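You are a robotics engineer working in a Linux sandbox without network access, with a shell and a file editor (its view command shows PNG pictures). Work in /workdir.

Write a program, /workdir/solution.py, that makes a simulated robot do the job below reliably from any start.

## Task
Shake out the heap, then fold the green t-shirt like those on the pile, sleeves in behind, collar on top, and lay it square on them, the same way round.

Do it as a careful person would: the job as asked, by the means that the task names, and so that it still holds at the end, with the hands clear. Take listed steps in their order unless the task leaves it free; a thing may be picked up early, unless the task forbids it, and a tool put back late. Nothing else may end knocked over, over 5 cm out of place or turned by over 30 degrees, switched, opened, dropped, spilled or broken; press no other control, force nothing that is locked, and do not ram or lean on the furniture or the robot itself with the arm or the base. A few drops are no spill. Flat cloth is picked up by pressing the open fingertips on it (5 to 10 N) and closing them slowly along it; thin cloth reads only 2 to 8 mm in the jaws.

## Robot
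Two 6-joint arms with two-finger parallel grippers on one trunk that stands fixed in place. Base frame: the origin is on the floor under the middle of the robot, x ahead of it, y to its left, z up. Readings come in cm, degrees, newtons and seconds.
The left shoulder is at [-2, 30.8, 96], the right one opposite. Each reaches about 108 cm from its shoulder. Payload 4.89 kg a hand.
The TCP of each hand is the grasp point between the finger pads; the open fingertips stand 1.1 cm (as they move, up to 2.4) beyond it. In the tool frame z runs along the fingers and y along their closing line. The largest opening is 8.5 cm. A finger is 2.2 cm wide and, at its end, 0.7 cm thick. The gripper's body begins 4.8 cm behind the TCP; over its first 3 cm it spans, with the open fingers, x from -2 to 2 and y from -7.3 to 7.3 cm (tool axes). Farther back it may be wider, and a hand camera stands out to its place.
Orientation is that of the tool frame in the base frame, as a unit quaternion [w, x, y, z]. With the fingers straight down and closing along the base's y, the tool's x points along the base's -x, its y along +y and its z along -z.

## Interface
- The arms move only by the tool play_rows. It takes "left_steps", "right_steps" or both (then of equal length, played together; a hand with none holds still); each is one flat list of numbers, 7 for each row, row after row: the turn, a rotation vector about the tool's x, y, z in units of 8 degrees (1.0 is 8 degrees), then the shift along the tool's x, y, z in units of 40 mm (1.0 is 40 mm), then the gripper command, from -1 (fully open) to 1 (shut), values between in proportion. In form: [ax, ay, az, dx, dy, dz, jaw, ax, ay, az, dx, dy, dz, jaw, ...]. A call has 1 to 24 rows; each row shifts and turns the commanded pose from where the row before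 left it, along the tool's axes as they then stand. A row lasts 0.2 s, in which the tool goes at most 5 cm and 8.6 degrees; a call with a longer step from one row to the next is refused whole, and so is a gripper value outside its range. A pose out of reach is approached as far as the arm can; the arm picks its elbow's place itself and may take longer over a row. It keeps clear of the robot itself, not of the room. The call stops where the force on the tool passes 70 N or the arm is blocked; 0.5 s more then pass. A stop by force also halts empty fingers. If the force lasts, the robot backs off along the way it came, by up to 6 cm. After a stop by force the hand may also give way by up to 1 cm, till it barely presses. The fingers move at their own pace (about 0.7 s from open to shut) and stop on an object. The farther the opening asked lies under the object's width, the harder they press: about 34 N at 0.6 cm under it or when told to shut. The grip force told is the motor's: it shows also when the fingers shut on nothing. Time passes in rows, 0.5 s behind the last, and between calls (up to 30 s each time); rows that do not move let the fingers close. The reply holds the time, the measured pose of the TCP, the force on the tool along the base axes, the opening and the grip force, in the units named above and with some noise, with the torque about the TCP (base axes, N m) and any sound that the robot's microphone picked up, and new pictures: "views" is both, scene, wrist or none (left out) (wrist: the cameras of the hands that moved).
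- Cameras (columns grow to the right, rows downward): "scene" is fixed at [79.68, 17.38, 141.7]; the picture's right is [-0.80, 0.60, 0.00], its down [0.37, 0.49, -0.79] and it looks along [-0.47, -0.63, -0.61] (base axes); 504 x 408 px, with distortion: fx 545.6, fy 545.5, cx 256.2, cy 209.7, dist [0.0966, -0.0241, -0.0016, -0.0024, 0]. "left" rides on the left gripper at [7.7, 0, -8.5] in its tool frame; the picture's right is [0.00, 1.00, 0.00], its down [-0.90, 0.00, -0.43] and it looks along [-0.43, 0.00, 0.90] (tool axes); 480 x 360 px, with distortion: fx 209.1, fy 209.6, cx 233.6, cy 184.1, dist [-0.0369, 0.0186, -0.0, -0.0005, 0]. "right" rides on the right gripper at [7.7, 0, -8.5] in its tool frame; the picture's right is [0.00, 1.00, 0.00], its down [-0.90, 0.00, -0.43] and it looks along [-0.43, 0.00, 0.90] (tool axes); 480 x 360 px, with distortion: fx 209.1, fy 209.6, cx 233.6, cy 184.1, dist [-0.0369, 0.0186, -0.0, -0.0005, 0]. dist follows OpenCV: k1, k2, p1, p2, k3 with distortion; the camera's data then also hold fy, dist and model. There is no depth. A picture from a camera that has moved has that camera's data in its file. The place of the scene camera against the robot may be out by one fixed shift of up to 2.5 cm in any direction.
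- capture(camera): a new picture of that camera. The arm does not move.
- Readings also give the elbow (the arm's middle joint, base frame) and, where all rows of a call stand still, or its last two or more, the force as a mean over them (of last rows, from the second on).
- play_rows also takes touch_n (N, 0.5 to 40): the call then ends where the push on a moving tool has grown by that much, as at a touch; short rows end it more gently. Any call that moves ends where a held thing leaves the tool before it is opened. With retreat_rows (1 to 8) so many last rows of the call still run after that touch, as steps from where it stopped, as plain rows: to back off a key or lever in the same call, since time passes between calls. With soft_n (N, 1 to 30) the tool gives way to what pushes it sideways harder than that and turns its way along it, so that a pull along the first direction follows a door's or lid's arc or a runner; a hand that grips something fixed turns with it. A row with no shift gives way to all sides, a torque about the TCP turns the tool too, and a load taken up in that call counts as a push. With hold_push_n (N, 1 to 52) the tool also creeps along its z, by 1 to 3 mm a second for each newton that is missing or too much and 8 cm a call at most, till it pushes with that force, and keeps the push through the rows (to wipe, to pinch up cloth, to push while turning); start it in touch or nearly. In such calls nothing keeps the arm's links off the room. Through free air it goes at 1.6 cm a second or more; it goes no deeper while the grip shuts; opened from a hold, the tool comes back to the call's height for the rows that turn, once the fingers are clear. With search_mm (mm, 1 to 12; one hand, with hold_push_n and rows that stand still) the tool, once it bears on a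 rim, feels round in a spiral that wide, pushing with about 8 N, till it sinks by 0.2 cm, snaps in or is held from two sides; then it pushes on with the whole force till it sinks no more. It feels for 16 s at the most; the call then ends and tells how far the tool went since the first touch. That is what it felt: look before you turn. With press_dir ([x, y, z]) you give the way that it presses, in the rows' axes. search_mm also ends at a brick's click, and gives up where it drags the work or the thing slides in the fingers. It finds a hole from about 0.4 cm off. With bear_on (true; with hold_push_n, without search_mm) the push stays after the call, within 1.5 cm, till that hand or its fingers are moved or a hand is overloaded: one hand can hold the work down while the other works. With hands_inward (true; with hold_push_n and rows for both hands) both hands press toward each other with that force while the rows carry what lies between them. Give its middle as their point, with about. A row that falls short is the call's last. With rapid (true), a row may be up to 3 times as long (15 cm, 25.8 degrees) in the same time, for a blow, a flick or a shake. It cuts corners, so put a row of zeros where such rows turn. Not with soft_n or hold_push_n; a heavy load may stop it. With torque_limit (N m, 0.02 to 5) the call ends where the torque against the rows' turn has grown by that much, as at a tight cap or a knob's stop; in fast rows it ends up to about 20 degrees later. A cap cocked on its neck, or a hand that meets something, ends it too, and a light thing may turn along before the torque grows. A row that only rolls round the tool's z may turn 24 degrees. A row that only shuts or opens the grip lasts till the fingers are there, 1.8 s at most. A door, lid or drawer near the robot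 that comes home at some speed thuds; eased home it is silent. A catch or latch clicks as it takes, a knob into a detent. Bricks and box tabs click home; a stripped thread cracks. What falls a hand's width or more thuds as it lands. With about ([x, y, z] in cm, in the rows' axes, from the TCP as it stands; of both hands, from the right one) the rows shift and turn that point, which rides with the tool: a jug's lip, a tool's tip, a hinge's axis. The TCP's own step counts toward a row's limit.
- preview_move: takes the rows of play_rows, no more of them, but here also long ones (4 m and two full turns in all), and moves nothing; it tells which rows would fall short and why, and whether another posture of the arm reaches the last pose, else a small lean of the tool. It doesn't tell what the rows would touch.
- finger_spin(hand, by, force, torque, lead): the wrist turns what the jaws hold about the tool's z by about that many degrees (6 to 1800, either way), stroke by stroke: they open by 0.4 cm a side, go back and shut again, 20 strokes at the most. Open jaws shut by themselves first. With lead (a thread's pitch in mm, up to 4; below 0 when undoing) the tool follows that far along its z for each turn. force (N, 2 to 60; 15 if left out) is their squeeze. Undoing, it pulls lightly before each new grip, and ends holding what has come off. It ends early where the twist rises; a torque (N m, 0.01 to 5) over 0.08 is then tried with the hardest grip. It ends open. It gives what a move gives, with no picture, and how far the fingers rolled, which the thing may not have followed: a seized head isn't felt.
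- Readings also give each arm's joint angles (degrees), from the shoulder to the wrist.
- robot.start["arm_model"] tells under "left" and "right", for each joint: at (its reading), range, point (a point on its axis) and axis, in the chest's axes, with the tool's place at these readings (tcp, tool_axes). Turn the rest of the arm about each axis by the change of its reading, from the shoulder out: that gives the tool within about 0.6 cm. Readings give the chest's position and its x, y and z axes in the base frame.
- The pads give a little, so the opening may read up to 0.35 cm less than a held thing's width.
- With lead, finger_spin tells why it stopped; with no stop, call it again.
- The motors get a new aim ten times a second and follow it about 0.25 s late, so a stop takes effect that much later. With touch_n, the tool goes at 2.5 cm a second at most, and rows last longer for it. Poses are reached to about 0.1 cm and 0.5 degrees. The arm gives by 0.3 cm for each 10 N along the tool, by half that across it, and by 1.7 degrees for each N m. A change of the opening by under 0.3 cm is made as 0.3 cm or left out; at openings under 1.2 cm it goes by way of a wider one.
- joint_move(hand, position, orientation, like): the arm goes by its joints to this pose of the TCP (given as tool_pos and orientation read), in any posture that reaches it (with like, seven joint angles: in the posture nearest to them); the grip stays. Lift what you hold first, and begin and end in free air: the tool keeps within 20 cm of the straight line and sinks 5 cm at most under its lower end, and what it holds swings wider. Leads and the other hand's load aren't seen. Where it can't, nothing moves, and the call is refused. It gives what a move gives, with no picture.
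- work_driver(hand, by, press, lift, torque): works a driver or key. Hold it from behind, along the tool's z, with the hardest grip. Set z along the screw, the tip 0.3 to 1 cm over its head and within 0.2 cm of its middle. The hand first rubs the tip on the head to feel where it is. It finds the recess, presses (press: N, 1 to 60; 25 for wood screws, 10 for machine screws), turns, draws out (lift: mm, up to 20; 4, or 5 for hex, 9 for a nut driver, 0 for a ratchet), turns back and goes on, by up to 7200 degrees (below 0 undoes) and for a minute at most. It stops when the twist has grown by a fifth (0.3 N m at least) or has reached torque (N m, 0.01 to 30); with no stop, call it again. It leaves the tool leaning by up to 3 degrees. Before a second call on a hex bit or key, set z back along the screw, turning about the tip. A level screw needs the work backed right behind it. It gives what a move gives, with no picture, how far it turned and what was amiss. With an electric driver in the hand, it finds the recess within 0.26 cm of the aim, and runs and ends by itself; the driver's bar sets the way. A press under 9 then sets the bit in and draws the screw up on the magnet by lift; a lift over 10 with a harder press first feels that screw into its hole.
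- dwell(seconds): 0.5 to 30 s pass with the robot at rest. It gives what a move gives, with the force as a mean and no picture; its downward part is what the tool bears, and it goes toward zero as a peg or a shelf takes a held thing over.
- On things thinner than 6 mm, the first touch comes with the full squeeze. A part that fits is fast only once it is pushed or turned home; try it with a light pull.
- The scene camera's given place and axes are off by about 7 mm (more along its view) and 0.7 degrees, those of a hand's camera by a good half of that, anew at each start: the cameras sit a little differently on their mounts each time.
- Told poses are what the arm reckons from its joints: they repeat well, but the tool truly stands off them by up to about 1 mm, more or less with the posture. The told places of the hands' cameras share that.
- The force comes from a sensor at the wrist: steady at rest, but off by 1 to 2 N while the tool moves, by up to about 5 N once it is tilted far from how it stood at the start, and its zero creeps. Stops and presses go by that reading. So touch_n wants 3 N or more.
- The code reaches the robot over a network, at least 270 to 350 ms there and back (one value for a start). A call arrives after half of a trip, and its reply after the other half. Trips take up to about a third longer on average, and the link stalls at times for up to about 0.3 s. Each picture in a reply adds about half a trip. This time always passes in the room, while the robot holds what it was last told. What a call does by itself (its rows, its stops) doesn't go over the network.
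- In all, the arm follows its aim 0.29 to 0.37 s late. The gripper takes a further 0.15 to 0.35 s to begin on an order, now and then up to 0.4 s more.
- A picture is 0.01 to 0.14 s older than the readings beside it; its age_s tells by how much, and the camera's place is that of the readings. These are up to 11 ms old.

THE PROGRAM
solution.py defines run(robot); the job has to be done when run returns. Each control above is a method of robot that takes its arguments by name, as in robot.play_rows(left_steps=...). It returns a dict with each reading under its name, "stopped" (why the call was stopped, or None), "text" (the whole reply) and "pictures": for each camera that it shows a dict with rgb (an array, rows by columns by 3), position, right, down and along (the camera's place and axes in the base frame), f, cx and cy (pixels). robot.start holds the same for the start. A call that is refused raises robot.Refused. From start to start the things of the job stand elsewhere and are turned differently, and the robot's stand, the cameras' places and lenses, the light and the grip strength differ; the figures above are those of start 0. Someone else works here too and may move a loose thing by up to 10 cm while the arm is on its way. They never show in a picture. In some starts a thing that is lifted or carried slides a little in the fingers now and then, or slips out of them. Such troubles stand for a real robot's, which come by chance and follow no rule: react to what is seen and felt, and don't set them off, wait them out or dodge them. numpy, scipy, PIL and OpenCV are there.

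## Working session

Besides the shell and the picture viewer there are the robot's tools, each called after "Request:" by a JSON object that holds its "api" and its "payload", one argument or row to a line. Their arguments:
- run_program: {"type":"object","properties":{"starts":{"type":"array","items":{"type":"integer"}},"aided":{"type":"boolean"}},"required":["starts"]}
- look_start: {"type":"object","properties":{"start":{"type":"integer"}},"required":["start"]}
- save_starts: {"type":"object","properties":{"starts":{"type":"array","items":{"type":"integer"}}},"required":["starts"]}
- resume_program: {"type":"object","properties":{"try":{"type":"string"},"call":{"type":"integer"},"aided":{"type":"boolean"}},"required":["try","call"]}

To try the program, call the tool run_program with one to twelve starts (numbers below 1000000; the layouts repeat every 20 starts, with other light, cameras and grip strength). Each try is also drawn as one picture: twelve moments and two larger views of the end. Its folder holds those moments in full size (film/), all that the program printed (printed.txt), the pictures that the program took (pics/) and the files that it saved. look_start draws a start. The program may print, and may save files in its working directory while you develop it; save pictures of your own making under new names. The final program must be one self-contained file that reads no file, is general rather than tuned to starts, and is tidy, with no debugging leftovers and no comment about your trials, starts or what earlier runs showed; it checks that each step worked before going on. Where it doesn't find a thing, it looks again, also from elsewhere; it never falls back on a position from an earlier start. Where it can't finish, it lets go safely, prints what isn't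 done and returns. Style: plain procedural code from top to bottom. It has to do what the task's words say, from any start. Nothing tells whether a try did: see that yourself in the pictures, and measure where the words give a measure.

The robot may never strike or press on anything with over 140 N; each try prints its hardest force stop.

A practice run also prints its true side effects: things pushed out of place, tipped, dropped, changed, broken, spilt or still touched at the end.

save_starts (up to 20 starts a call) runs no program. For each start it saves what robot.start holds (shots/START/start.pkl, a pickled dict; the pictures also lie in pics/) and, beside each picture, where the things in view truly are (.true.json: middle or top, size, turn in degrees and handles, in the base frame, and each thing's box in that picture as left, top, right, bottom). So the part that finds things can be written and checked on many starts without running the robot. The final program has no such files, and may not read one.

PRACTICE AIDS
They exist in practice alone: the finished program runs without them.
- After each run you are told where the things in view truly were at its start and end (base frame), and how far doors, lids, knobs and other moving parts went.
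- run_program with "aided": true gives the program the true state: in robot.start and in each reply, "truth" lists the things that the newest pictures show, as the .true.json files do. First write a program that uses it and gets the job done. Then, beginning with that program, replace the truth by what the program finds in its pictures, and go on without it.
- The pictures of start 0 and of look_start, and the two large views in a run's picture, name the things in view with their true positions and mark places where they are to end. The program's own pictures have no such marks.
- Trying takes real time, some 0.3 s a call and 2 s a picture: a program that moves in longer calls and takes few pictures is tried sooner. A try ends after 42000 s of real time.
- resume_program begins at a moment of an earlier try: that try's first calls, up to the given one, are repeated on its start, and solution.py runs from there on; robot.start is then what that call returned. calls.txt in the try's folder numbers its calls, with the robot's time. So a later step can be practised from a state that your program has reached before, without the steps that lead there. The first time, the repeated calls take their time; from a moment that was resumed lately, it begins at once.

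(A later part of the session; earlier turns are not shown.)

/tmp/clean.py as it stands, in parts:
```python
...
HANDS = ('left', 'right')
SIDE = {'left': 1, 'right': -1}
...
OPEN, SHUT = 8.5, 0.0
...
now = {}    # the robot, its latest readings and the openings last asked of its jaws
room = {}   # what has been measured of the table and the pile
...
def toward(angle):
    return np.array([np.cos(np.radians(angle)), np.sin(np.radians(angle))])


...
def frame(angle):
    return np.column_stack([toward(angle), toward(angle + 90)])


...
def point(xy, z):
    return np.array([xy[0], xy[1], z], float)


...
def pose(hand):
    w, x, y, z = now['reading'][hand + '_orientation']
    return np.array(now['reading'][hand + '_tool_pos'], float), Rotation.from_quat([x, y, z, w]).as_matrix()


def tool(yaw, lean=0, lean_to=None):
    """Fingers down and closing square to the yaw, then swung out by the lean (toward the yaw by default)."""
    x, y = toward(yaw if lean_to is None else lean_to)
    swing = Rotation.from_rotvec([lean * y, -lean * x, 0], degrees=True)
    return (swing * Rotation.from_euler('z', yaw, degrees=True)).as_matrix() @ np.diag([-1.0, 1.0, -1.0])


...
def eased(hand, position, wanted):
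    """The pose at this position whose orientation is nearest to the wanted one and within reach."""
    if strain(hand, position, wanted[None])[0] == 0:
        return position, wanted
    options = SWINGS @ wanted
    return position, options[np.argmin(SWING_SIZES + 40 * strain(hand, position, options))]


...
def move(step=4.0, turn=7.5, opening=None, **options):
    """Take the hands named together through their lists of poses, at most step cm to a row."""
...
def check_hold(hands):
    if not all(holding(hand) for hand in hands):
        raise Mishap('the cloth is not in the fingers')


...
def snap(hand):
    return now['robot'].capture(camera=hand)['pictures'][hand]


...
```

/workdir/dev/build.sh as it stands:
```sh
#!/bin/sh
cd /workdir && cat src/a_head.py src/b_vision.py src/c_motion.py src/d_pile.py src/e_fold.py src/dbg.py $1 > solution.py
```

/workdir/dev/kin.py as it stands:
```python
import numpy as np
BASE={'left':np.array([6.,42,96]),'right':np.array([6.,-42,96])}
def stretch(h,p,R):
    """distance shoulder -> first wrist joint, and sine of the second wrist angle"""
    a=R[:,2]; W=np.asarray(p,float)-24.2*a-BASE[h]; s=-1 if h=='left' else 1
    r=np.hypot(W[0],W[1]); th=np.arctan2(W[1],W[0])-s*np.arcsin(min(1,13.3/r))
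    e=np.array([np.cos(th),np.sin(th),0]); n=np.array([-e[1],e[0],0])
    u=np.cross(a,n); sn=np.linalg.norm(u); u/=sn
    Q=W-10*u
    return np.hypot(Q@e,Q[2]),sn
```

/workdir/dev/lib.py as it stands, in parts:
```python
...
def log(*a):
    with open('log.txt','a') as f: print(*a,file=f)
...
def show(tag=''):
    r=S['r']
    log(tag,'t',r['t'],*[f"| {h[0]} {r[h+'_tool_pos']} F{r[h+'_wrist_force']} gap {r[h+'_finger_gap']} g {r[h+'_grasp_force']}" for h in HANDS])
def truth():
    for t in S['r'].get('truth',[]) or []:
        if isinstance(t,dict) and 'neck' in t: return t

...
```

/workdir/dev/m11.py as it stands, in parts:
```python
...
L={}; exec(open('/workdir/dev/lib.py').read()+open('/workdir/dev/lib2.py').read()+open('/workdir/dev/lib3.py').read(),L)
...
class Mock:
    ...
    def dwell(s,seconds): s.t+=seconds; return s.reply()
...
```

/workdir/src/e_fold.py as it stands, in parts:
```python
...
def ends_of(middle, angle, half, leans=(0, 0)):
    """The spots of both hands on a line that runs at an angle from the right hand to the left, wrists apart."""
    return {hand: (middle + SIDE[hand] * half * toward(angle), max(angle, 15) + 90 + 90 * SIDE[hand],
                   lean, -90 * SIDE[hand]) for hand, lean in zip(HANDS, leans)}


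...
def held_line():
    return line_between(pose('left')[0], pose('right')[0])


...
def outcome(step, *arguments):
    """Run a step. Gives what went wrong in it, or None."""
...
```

View /workdir/view/b.jpg

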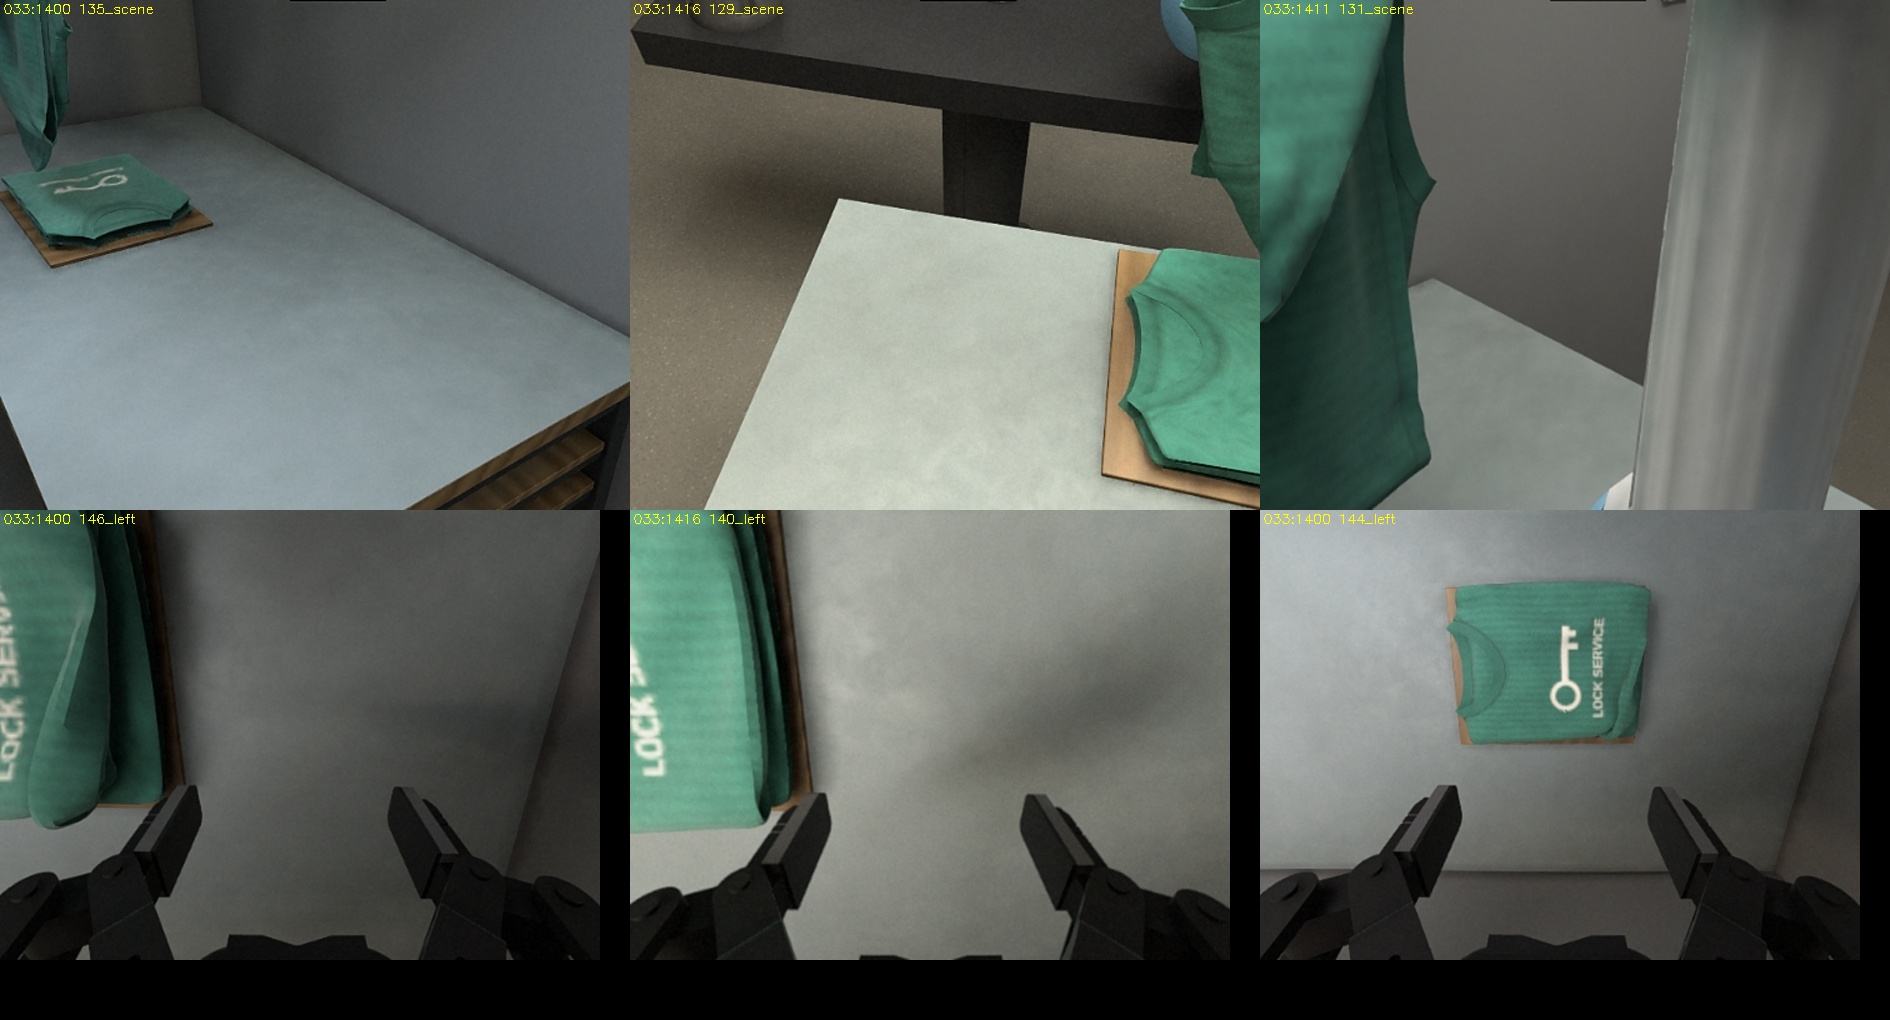

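```bash
cd /workdir && cat > dev/e18.py <<'E'

BASE=dict(tilt=6,leanL=15,leanR=15,twL=0,twR=0,piL=0,piR=0,wider=0)
def carry2(stations,half,step,P,tilt=None):
    tilt=P['tilt'] if tilt is None else tilt
    ways={h:[] for h in HANDS}; half,rise=(half+P['wider']/2)*toward(tilt)
    for middle,angle,height in stations:
        for hand,(xy,yaw,lean,to) in ends_of(np.asarray(middle,float),angle,half,(P['leanL'],P['leanR'])).items():
            c=hand[0].upper()
            R=Rotation.from_rotvec(-P['pi'+c]*point(toward(angle),0),degrees=True).as_matrix()@tool(yaw+P['tw'+c],lean,to)
            ways[hand].append(eased(hand,point(xy,room['table']+height+SIDE[hand]*rise),R))
    move(step=step,turn=7,**ways); check_hold(HANDS)
def rel(tag):
    import json
    pic=snap('left'); t=truth(); L,R=pose('left')[0],pose('right')[0]; _,a,_=held_line()
    now['n']=now.get('n',0)+1; cv2.imwrite('x_%02d_%s.jpg'%(now['n'],tag),pic['rgb'][...,::-1])
    if not t or not t.get('corners'): log('   R',tag,'no truth'); return 99
    F=np.array([[*toward(a-90),0],[*toward(a),0],[0,0,1]]); C=(np.array(t['corners'])-L)@F.T
    with open('x.jsonl','a') as f: print(json.dumps(dict(tag=tag,L=list(L),R=list(R),a=a,t=t,pile=[*room['pile']['middle'],room['pile']['angle']],cam={k:np.array(v).tolist() for k,v in pic.items() if k!='rgb'})),file=f)
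    c=C[np.argmax(C[:,1]-.3*C[:,2]+.3*C[:,0])]
    log('   R',tag,'corner',c,'neck',(np.array(t['neck'])-R)@F.T,'t',now['reading']['t'])
    return abs(c[0]-1)-c[1]+35*(L[2]-R[2])/28
def lay_in_z(end,last,base,turn,ahead):
    start,first,half=held_line(); away=ahead*toward(first-90)
    def station(out,height,tilt=0):
        return end-frame(last)@(height*np.sin(np.radians(tilt)),out),last+tilt,base+height
    def hang(tag,P):
        carry2([station(2*turn-51,56,P['tilt'])],half,3.5,P); now['reading']=now['robot'].dwell(seconds=.7); return rel(tag)
    def lay(tag,P,final=False):
        T=P['tilt']
        carry2([station(2*turn+1.9-h,h,T) for h in (46,36,turn+3)],half,2.5,P)
        if final: rel(tag+'_pre')
        carry2([station(turn+1.9,turn)],half,2.5,P,0); rel(tag+'_turn')
        carry2([station(turn-6.1,turn-1),station(6,8)]+[station(0,4.3)]*final,half,2.5,P,0)
        if not final:
            rel(tag+'_laid'); snap('scene')
            carry2([station(turn-6.1,turn-1),station(turn-6,36),station(2*turn-51,56)],half,4,P,0)
    P=dict(BASE,tilt=0,leanL=0,leanR=15)
    carry2([(start+.25*away,first,13),(start+.7*away,first,36)],half,3.5,P)
    half+=.4
    carry2([(start+away,first,base+56)],half,3.5,P)
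    hang('level0',P); rel('level0b')
    A=dict(BASE,leanL=-6); hang('A',A); lay('A',A)
    hang('B',BASE); lay('B',BASE); hang('B2',BASE)
    V={'tw+':dict(BASE,twL=30),'tw-':dict(BASE,twL=-30),'B3':BASE,'pi+':dict(BASE,piL=25),'pi-':dict(BASE,piL=-25),'lean35':dict(BASE,leanL=35),'lean-6':A,'lean-22':dict(BASE,leanL=-22,leanR=22),
       'B4':BASE,'tilt3':dict(BASE,tilt=3),'narrow':dict(BASE,wider=-1.5),'wide':dict(BASE,wider=1)}
    S={k:hang(k,P) for k,P in V.items()}; k=min(S,key=S.get); log('BEST',k,S)
    hang('F_'+k,V[k]); lay('F',V[k],True); show('laid')
def run(robot):
    now.update(robot=robot, reading=robot.start, left=OPEN, right=OPEN)
    room.update(table=75.0, walls=np.array([95.0, 100.0]), right_edge=-25.0, loaded=False, end=45)
    print(outcome(survey) or outcome(let_go) or outcome(fold_shirt))
E
dev/build.sh dev/e18.py && cat dev/mock.sh dev/m11.py | head -60
```

```text
#!/bin/sh
cd /workdir; M=$1; shift
echo "$@" | tr ' ' '\n' | OMP_NUM_THREADS=1 OPENBLAS_NUM_THREADS=1 xargs -P 2 -I{} sh -c "python3 dev/$M.py {} > /tmp/mock_{}.txt 2>&1"
for k in "$@"; do cut -c1-230 /tmp/mock_$k.txt; done
import sys,pickle,numpy as np,json,os,importlib.util,traceback,cv2,time
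from scipy.spatial.transform import Rotation as Rot
sys.path.insert(0,'/workdir/dev')
from kin import stretch,BASE
L={}; exec(open('/workdir/dev/lib.py').read()+open('/workdir/dev/lib2.py').read()+open('/workdir/dev/lib3.py').read(),L)
LAYS={0:(50.5,28.8,12,-50,23,56.3,-37.7),1:(63.9,58.4,15,-20,33.5,77.7,-8.1),2:(62.9,55.9,-13,-20.5,37.5,74.8,-9.2),3:(49.7,80,13,1,23.5,56.8,19.2),4:(56.2,52.7,-4,-25,33,71,-4),5:(49.9,24.9,-7,-50.5,23,55.5,-36.8),6:(58.7,66.9,-10,-15,28,61,3),7:(51.3,64.1,-1,-15.5,23,61.6,6.7),8:(55.5,65.9,-6,-9.5,33,71.4,9.3),9:(47.1,56,11,-25.5,18,51.3,-4.8),10:(54.4,64.9,-18,-10,25,63,11),11:(45.7,70.2,-8,-5,18.5,60.8,13.3),12:(59.1,38.8,17,-35,27.5,62.9,-19.6),13:(67.8,44.6,14,-35.5,38.5,78.5,-20.5),14:(46.9,49.2,-1,-25,18,59.5,-4.2),15:(57.9,67.2,20,-15.5,28.5,63.3,7.2),16:(65.3,61.5,-19,-15.5,38.5,71,-1),17:(60.3,98.1,-10,20,35,76.6,36.8),18:(50.4,46.6,10,-29.5,23,64.5,-12.3),19:(44.2,64.1,5,-14.5,18.5,58.2,-.6)}
def fr(a): a=np.radians(a); return np.array([[np.cos(a),-np.sin(a)],[np.sin(a),np.cos(a)]])
HALF=[(0,0),(4,.5),(7.6,2.2),(9,.8),(21,-4.5),(37,-15.3),(29.7,-28),(24.7,-26),(24,-65.5)]
def sym(h): h=np.array(h,float)[:,::-1]; return np.vstack([h,h[::-1]*(1,-1)])
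SHIRT=sym(HALF); FOLD=lambda L,W=28:sym([(0,0),(7.6,2.2),(9,.8),(W/2,-1.5),(W/2,2.2-L)])
PRINT=[np.array([(-15,-7),(-15,7),(-21,7),(-19,-7)],float),np.array([(-23,-9),(-23,9),(-25,9),(-25,-9)],float)]
class Refused(Exception): pass
class Mock:
    Refused=Refused
    def __init__(s,k,m):
        s.start=pickle.load(open(f'/workdir/shots/{k}/start.pkl','rb')); s.r=dict(s.start); s.t=0; s.n=0; s.k=k; s.m=m; s.P={}; s.J={h:-1 for h in BASE}
        for h in BASE:
            w,x,y,z=s.r[h+'_orientation']; s.P[h]=[np.array(s.r[h+'_tool_pos']),Rot.from_quat([x,y,z,w]).as_matrix()]
        s.j6={h:0 for h in BASE}; v=LAYS[k]; s.pile=[np.array(v[:2]),v[2]]; s.yr,s.xn=v[3:5]; s.onpile=False
        s.shirt=(np.array([(12*np.cos(a)*(1+.2*(i==1)),12*np.sin(a)*(1+.2*(i==1))) for i,a in enumerate(np.arange(8)*np.pi/4)]),np.array(v[5:7]),0,False)
        s.heap=s.shirt[0]; s.fail=[]
        p=s.start['pictures']['left']; u,v=np.meshgrid(np.arange(480),np.arange(360)); s.ray=np.dstack([(u-p['cx'])/p['f'],(v-p['cy'])/p['fy'],1+0*u])
    def stack(s): return [f.name for f in traceback.extract_stack()]
    def reply(s,stopped=None):
        r=dict(s.r); s.n+=1; s.t+=.9; r['t']=round(s.t,1); r['stopped']=stopped
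        for h in BASE:
            r[h+'_tool_pos']=np.round(s.P[h][0],2).tolist(); x,y,z,w=Rot.from_matrix(s.P[h][1]).as_quat(); r[h+'_orientation']=[w,x,y,z]
            r[h+'_finger_gap']=max(.6,(1-s.J[h])*4.25); r[h+'_grasp_force']=30 if s.J[h]==1 else 0
        return r
    def play_rows(s,left_steps=None,right_steps=None,rapid=False,**kw):
        warn={}; st={h:np.reshape(v,(-1,7)) for h,v in (('left',left_steps),('right',right_steps)) if v is not None}
        n={len(v) for v in st.values()}; assert len(n)==1; n=n.pop(); assert 1<=n<=24; names=s.stack(); stop=None; was=dict(s.J)
        for i in range(n):
            for h,rows in st.items():
                row=rows[i]; m=3 if rapid else 1
                assert np.linalg.norm(row[3:6])*4<=5*m and np.linalg.norm(row[:3])*8<=8.6*m and abs(row[6])<=1,row
                p,R=s.P[h]; p=p+R@row[3:6]*4; R=R@Rot.from_rotvec(row[:3]*8,degrees=True).as_matrix(); s.P[h]=[p,R]; s.J[h]=row[6]
                if 'touch_n' in kw:
                    lo=75.1+(1-row[6])*2.1*abs(R[2,1])+(4.8 if np.linalg.norm(p[:2]-s.pile[0])<10 else 0)
                    if p[2]<lo: p[2]=lo; stop='touch'
                d,sn=stretch(h,p,R); W=p-24.2*R[:,2]-BASE[h]; r=np.hypot(*W[:2])
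                if d>81.3: warn[h+' far']=max(warn.get(h+' far',(0,)),(round(d,1),np.round(p).tolist()))
                if d<18 or r<17: warn[h+' near']=(round(d,1),round(r),np.round(p))
                if sn<.35: warn[h+' sing']=(round(sn,2),np.round(p))
                th=np.arctan2(W[1],W[0])-(-1 if h=='left' else 1)*np.arcsin(min(1,13.3/r)); nn=np.array([-np.sin(th),np.cos(th),0]); u=np.cross(R[:,2],nn)
                j=np.degrees(np.arctan2(-u@R[:,1],-u@R[:,0]))
                if abs(j)>170 or abs(j-s.j6[h])>180: warn[h+' j6']=(round(j),np.round(p))
                s.j6[h]=j
            for h in st:
                K=L['links'](h,*s.P[h])[0]; w=(np.array([s.xn+80,s.yr+153])-(K[...,:2].max(1)+L['RAD'][:,None])).min(1)
                if w.min()<2: warn['wall']=min(warn.get('wall',(99,)),(round(w.min(),1),h,L['NAMES'][w.argmin()]))
            G=L['gaps'](L['links']('left',*s.P['left'])[0],L['links']('right',*s.P['right'])[0]); c=G.min()
            if c<4:
                a,b=np.unravel_index(G.argmin(),G.shape); warn['clear']=min(warn.get('clear',(99,)),(round(c,1),L['NAMES'][a],L['NAMES'][b]))
            if stop: break
        s.t+=.2*n
```

```bash
cd /workdir && time dev/mock.sh m11 0 13 2>&1 | tail -40; rm -f x_*.jpg x.jsonl log.txt
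```

```text
None
0 t 388 130 [] 4
  start 13 [('outcome', 1065), ('fold_across', 918)] {'clear': ((3.9), 'hand', 'elbow')}
None
13 t 389 131 [] 4
real	0m3.786s
user	0m6.410s
sys	0m0.373s
```

Request:
{"api": "run_program", "payload": {
  "starts": [1400,1700,885,1925,1146,1747,1772,1913,1238,1863,1271,1724],
  "aided": true
}}

```text
start 1400: the program ran to its end; ended at 442 s after 181 calls; force stops 0; side effects: pile board was pushed out of place; picture: runs/037_start1400/film.png
truly, at the start (base frame, cm): green t-shirt middle [56.3, -37.7, 78.1], its own corners (two of the hem, then the upper outer ends) [[69.4, -39.4, 74.3], [54.5, -39.9, 74.2], [67.2, -28.4, 74.2], [64.0, -45.4, 74.1]], the middle of its top edge [43.7, -33.6, 74.7], 13% lying open
truly, at the end (base frame, cm): green t-shirt middle [52.9, 45.6, 80.1], its own corners (two of the hem, then the upper outer ends) [[51.3, 31.2, 79.2], [44.2, 32.3, 79.8], [57.5, 40.2, 79.7], [46.7, 40.3, 78.9]], the middle of its top edge [53.6, 28.4, 79.1], 27% lying open; folded green t-shirt middle [53.2, 43.8, 77.8], turned -179.0 degrees
None

start 1700: the program ran to its end; ended at 435 s after 179 calls; force stops 0; side effects: pile board was pushed out of place; picture: runs/037_start1700/film.png
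truly, at the start (base frame, cm): green t-shirt middle [56.3, -37.7, 78.1], its own corners (two of the hem, then the upper outer ends) [[69.4, -39.4, 74.3], [54.5, -39.9, 74.2], [67.2, -28.4, 74.2], [64.0, -45.4, 74.1]], the middle of its top edge [43.7, -33.6, 74.7], 13% lying open; folded green t-shirt middle [50.5, 28.8, 77.8], turned -78.0 degrees; folded green t-shirt middle [50.8, 29.2, 75.9], turned -79.0 degrees
truly, at the end (base frame, cm): green t-shirt middle [53.3, 45.3, 80.1], its own corners (two of the hem, then the upper outer ends) [[53.4, 33.6, 79.0], [48.2, 31.8, 79.6], [58.8, 40.5, 79.7], [48.5, 39.5, 78.9]], the middle of its top edge [53.3, 26.5, 79.0], 28% lying open; folded green t-shirt middle [52.9, 43.3, 77.8], turned -179.0 degrees; folded green t-shirt middle [53.3, 43.0, 75.9], turned 180.0 degrees
None

start 885: the program ran to its end; ended at 428 s after 178 calls; force stops 0; side effects: pile board was pushed out of place; picture: runs/037_start885/film.png
truly, at the start (base frame, cm): green t-shirt middle [55.5, -36.8, 78.1], its own corners (two of the hem, then the upper outer ends) [[68.7, -36.5, 74.3], [54.0, -39.3, 74.2], [64.9, -26.0, 74.2], [64.2, -43.3, 74.1]], the middle of its top edge [42.4, -34.6, 74.8], 13% lying open; folded green t-shirt middle [49.9, 24.9, 77.8], turned -97.0 degrees; folded green t-shirt middle [50.3, 25.2, 75.9], turned -99.0 degrees; shirt board middle [50.4, 25.0, 74.4], turned -98.0 degrees
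truly, at the end (base frame, cm): green t-shirt middle [52.7, 44.7, 80.0], its own corners (two of the hem, then the upper outer ends) [[53.2, 31.6, 79.0], [42.9, 32.4, 79.9], [56.7, 40.4, 80.1], [48.0, 37.2, 78.9]], the middle of its top edge [51.9, 26.6, 79.0], 28% lying open; folded green t-shirt middle [52.5, 43.7, 77.8], turned -179.0 degrees
None

start 1925: the program ran to its end; ended at 405 s after 172 calls; force stops 0; side effects: pile board was pushed out of place; picture: runs/037_start1925/film.png
truly, at the start (base frame, cm): green t-shirt middle [55.5, -36.8, 78.1], its own corners (two of the hem, then the upper outer ends) [[68.7, -36.5, 74.3], [54.0, -39.3, 74.2], [64.9, -26.0, 74.2], [64.2, -43.2, 74.1]], the middle of its top edge [42.4, -34.6, 74.8], 13% lying open; folded green t-shirt middle [49.9, 24.9, 77.8], turned -97.0 degrees; folded green t-shirt middle [50.2, 25.2, 75.9], turned -99.0 degrees; shirt board middle [50.4, 25.0, 74.4], turned -98.0 degrees
truly, at the end (base frame, cm): green t-shirt middle [53.0, 44.3, 80.2], its own corners (two of the hem, then the upper outer ends) [[51.9, 31.4, 79.0], [44.0, 31.2, 80.3], [57.0, 40.1, 80.4], [49.2, 41.1, 78.9]], the middle of its top edge [52.8, 26.2, 79.0], 28% lying open; folded green t-shirt middle [52.7, 42.7, 77.8], turned -179.0 degrees
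None

start 1146: the program ran to its end; ended at 422 s after 180 calls; force stops 0; side effects: pile board was pushed out of place; picture: runs/037_start1146/film.png
truly, at the start (base frame, cm): green t-shirt middle [61.1, 2.9, 78.1], its own corners (two of the hem, then the upper outer ends) [[74.0, 0.6, 74.3], [59.1, 0.7, 74.2], [72.3, 11.7, 74.1], [68.4, -5.1, 74.1]], the middle of its top edge [48.6, 7.5, 74.8], 13% lying open; folded green t-shirt middle [58.7, 66.8, 77.8], turned -100.0 degrees
truly, at the end (base frame, cm): green t-shirt middle [52.9, 46.1, 79.9], its own corners (two of the hem, then the upper outer ends) [[52.1, 32.4, 79.0], [46.2, 28.8, 79.1], [58.8, 41.0, 79.7], [46.1, 40.5, 78.9]], the middle of its top edge [53.4, 28.2, 79.0], 28% lying open; folded green t-shirt middle [53.3, 44.0, 77.8], turned -178.0 degrees
None

start 1747: the program ran to its end; ended at 415 s after 176 calls; force stops 0; side effects: pile board was pushed out of place; picture: runs/037_start1747/film.png
truly, at the start (base frame, cm): green t-shirt middle [61.6, 6.7, 78.1], its own corners (two of the hem, then the upper outer ends) [[74.7, 8.5, 74.3], [60.4, 4.0, 74.2], [69.7, 18.5, 74.2], [71.1, 1.3, 74.1]], the middle of its top edge [48.4, 7.2, 74.8], 13% lying open
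truly, at the end (base frame, cm): green t-shirt middle [52.7, 44.1, 80.2], its own corners (two of the hem, then the upper outer ends) [[54.1, 30.1, 79.0], [44.6, 33.0, 80.5], [56.6, 38.3, 79.9], [47.6, 39.0, 78.9]], the middle of its top edge [52.3, 25.9, 79.0], 27% lying open; folded green t-shirt middle [52.8, 41.8, 77.8], turned -179.0 degrees
the collar does not show on top of the folded shirt

start 1772: the program ran to its end; ended at 417 s after 179 calls; force stops 0; side effects: pile board was pushed out of place; picture: runs/037_start1772/film.png
truly, at the start (base frame, cm): green t-shirt middle [62.9, -19.6, 78.1], its own corners (two of the hem, then the upper outer ends) [[76.1, -20.1, 74.3], [61.3, -22.0, 74.2], [73.0, -9.4, 74.1], [71.2, -26.6, 74.1]], the middle of its top edge [50.0, -16.6, 74.8], 13% lying open; folded green t-shirt middle [59.1, 38.8, 77.8], turned -73.0 degrees; folded green t-shirt middle [59.3, 39.3, 75.9], turned -74.0 degrees; shirt board middle [59.6, 39.2, 74.4], turned -73.0 degrees
truly, at the end (base frame, cm): green t-shirt middle [52.7, 44.8, 80.0], its own corners (two of the hem, then the upper outer ends) [[53.1, 31.9, 79.0], [46.0, 30.2, 79.0], [58.7, 39.0, 79.7], [48.1, 38.1, 78.9]], the middle of its top edge [52.3, 26.4, 79.0], 28% lying open; folded green t-shirt middle [53.0, 42.6, 77.8], turned -179.0 degrees; folded green t-shirt middle [53.4, 42.3, 75.9], turned 180.0 degrees
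None

start 1913: the program ran to its end; ended at 454 s after 179 calls; force stops 0; side effects: pile board was pushed out of place; picture: runs/037_start1913/film.png
truly, at the start (base frame, cm): green t-shirt middle [78.5, -20.5, 78.1], its own corners (two of the hem, then the upper outer ends) [[91.1, -24.3, 74.3], [76.3, -22.4, 74.2], [90.8, -13.1, 74.2], [84.8, -29.3, 74.1]], the middle of its top edge [66.7, -14.4, 74.8], 13% lying open
truly, at the end (base frame, cm): green t-shirt middle [56.4, 44.3, 80.0], its own corners (two of the hem, then the upper outer ends) [[56.2, 30.9, 79.0], [46.0, 32.1, 79.7], [62.7, 38.4, 79.7], [50.3, 38.5, 78.9]], the middle of its top edge [57.3, 26.2, 79.1], 27% lying open; folded green t-shirt middle [56.9, 42.4, 77.8], turned -179.0 degrees
None

start 1238: the program ran to its end; ended at 437 s after 177 calls; force stops 0; side effects: pile board was pushed out of place; picture: runs/037_start1238/film.png
truly, at the start (base frame, cm): green t-shirt middle [64.5, -12.3, 78.1], its own corners (two of the hem, then the upper outer ends) [[76.7, -17.2, 74.3], [62.1, -14.0, 74.2], [77.4, -6.1, 74.2], [70.0, -21.6, 74.1]], the middle of its top edge [53.3, -5.1, 74.8], 13% lying open; folded green t-shirt middle [50.4, 46.6, 77.8], turned -80.0 degrees
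truly, at the end (base frame, cm): green t-shirt middle [52.4, 46.5, 80.0], its own corners (two of the hem, then the upper outer ends) [[52.6, 36.0, 79.1], [47.9, 33.3, 80.5], [55.4, 39.9, 79.8], [47.6, 40.2, 78.9]], the middle of its top edge [51.6, 27.8, 79.1], 29% lying open; folded green t-shirt middle [52.8, 43.7, 77.8], turned -179.0 degrees
None

start 1863: the program ran to its end; ended at 443 s after 182 calls; force stops 0; side effects: pile board was pushed out of place; picture: runs/037_start1863/film.png
truly, at the start (base frame, cm): green t-shirt middle [56.8, 19.2, 78.1], its own corners (two of the hem, then the upper outer ends) [[68.8, 13.8, 74.3], [54.3, 17.6, 74.2], [69.8, 25.0, 74.1], [61.9, 9.7, 74.1]], the middle of its top edge [45.8, 26.8, 74.8], 13% lying open
truly, at the end (base frame, cm): green t-shirt middle [49.5, 58.6, 80.1], its own corners (two of the hem, then the upper outer ends) [[57.5, 43.1, 79.0], [43.1, 49.3, 80.5], [53.8, 52.7, 80.0], [46.6, 50.7, 78.9]], the middle of its top edge [50.0, 41.5, 79.2], 28% lying open; folded green t-shirt middle [48.9, 58.1, 77.8], turned -179.0 degrees
the folded shirt does not lie smooth and square on the pile

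start 1271: the program ran to its end; ended at 434 s after 177 calls; force stops 0; side effects: pile board was pushed out of place; picture: runs/037_start1271/film.png
truly, at the start (base frame, cm): green t-shirt middle [60.8, 13.3, 78.1], its own corners (two of the hem, then the upper outer ends) [[73.5, 16.9, 74.3], [59.9, 10.6, 74.2], [67.2, 26.1, 74.2], [70.8, 9.3, 74.1]], the middle of its top edge [47.5, 12.2, 74.8], 13% lying open; folded green t-shirt middle [45.7, 70.2, 77.8], turned -98.0 degrees
truly, at the end (base frame, cm): green t-shirt middle [48.8, 53.8, 80.0], its own corners (two of the hem, then the upper outer ends) [[50.4, 39.2, 79.0], [45.0, 41.4, 79.4], [53.8, 50.2, 80.2], [43.6, 46.2, 78.9]], the middle of its top edge [47.2, 35.6, 79.0], 27% lying open; folded green t-shirt middle [48.5, 52.6, 77.8], turned -179.0 degrees; folded green t-shirt middle [48.9, 52.2, 75.9], turned 180.0 degrees
the collar does not show on top of the folded shirt

start 1724: the program ran to its end; ended at 397 s after 171 calls; force stops 0; side effects: pile board was pushed out of place; picture: runs/037_start1724/film.png
truly, at the start (base frame, cm): green t-shirt middle [71.1, -4.3, 78.1], its own corners (two of the hem, then the upper outer ends) [[84.3, -4.0, 74.3], [69.6, -6.8, 74.2], [80.4, 6.6, 74.2], [79.8, -10.7, 74.1]], the middle of its top edge [58.0, -2.2, 74.8], 13% lying open; folded green t-shirt middle [56.2, 52.7, 77.8], turned -94.0 degrees; folded green t-shirt middle [56.5, 53.1, 75.9], turned -96.0 degrees
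truly, at the end (base frame, cm): green t-shirt middle [53.0, 43.6, 80.2], its own corners (two of the hem, then the upper outer ends) [[54.2, 30.4, 79.0], [47.8, 30.4, 79.0], [55.9, 39.3, 79.7], [47.2, 37.4, 78.9]], the middle of its top edge [53.0, 25.5, 79.0], 27% lying open; folded green t-shirt middle [53.2, 42.3, 77.8], turned -179.0 degrees
None
```

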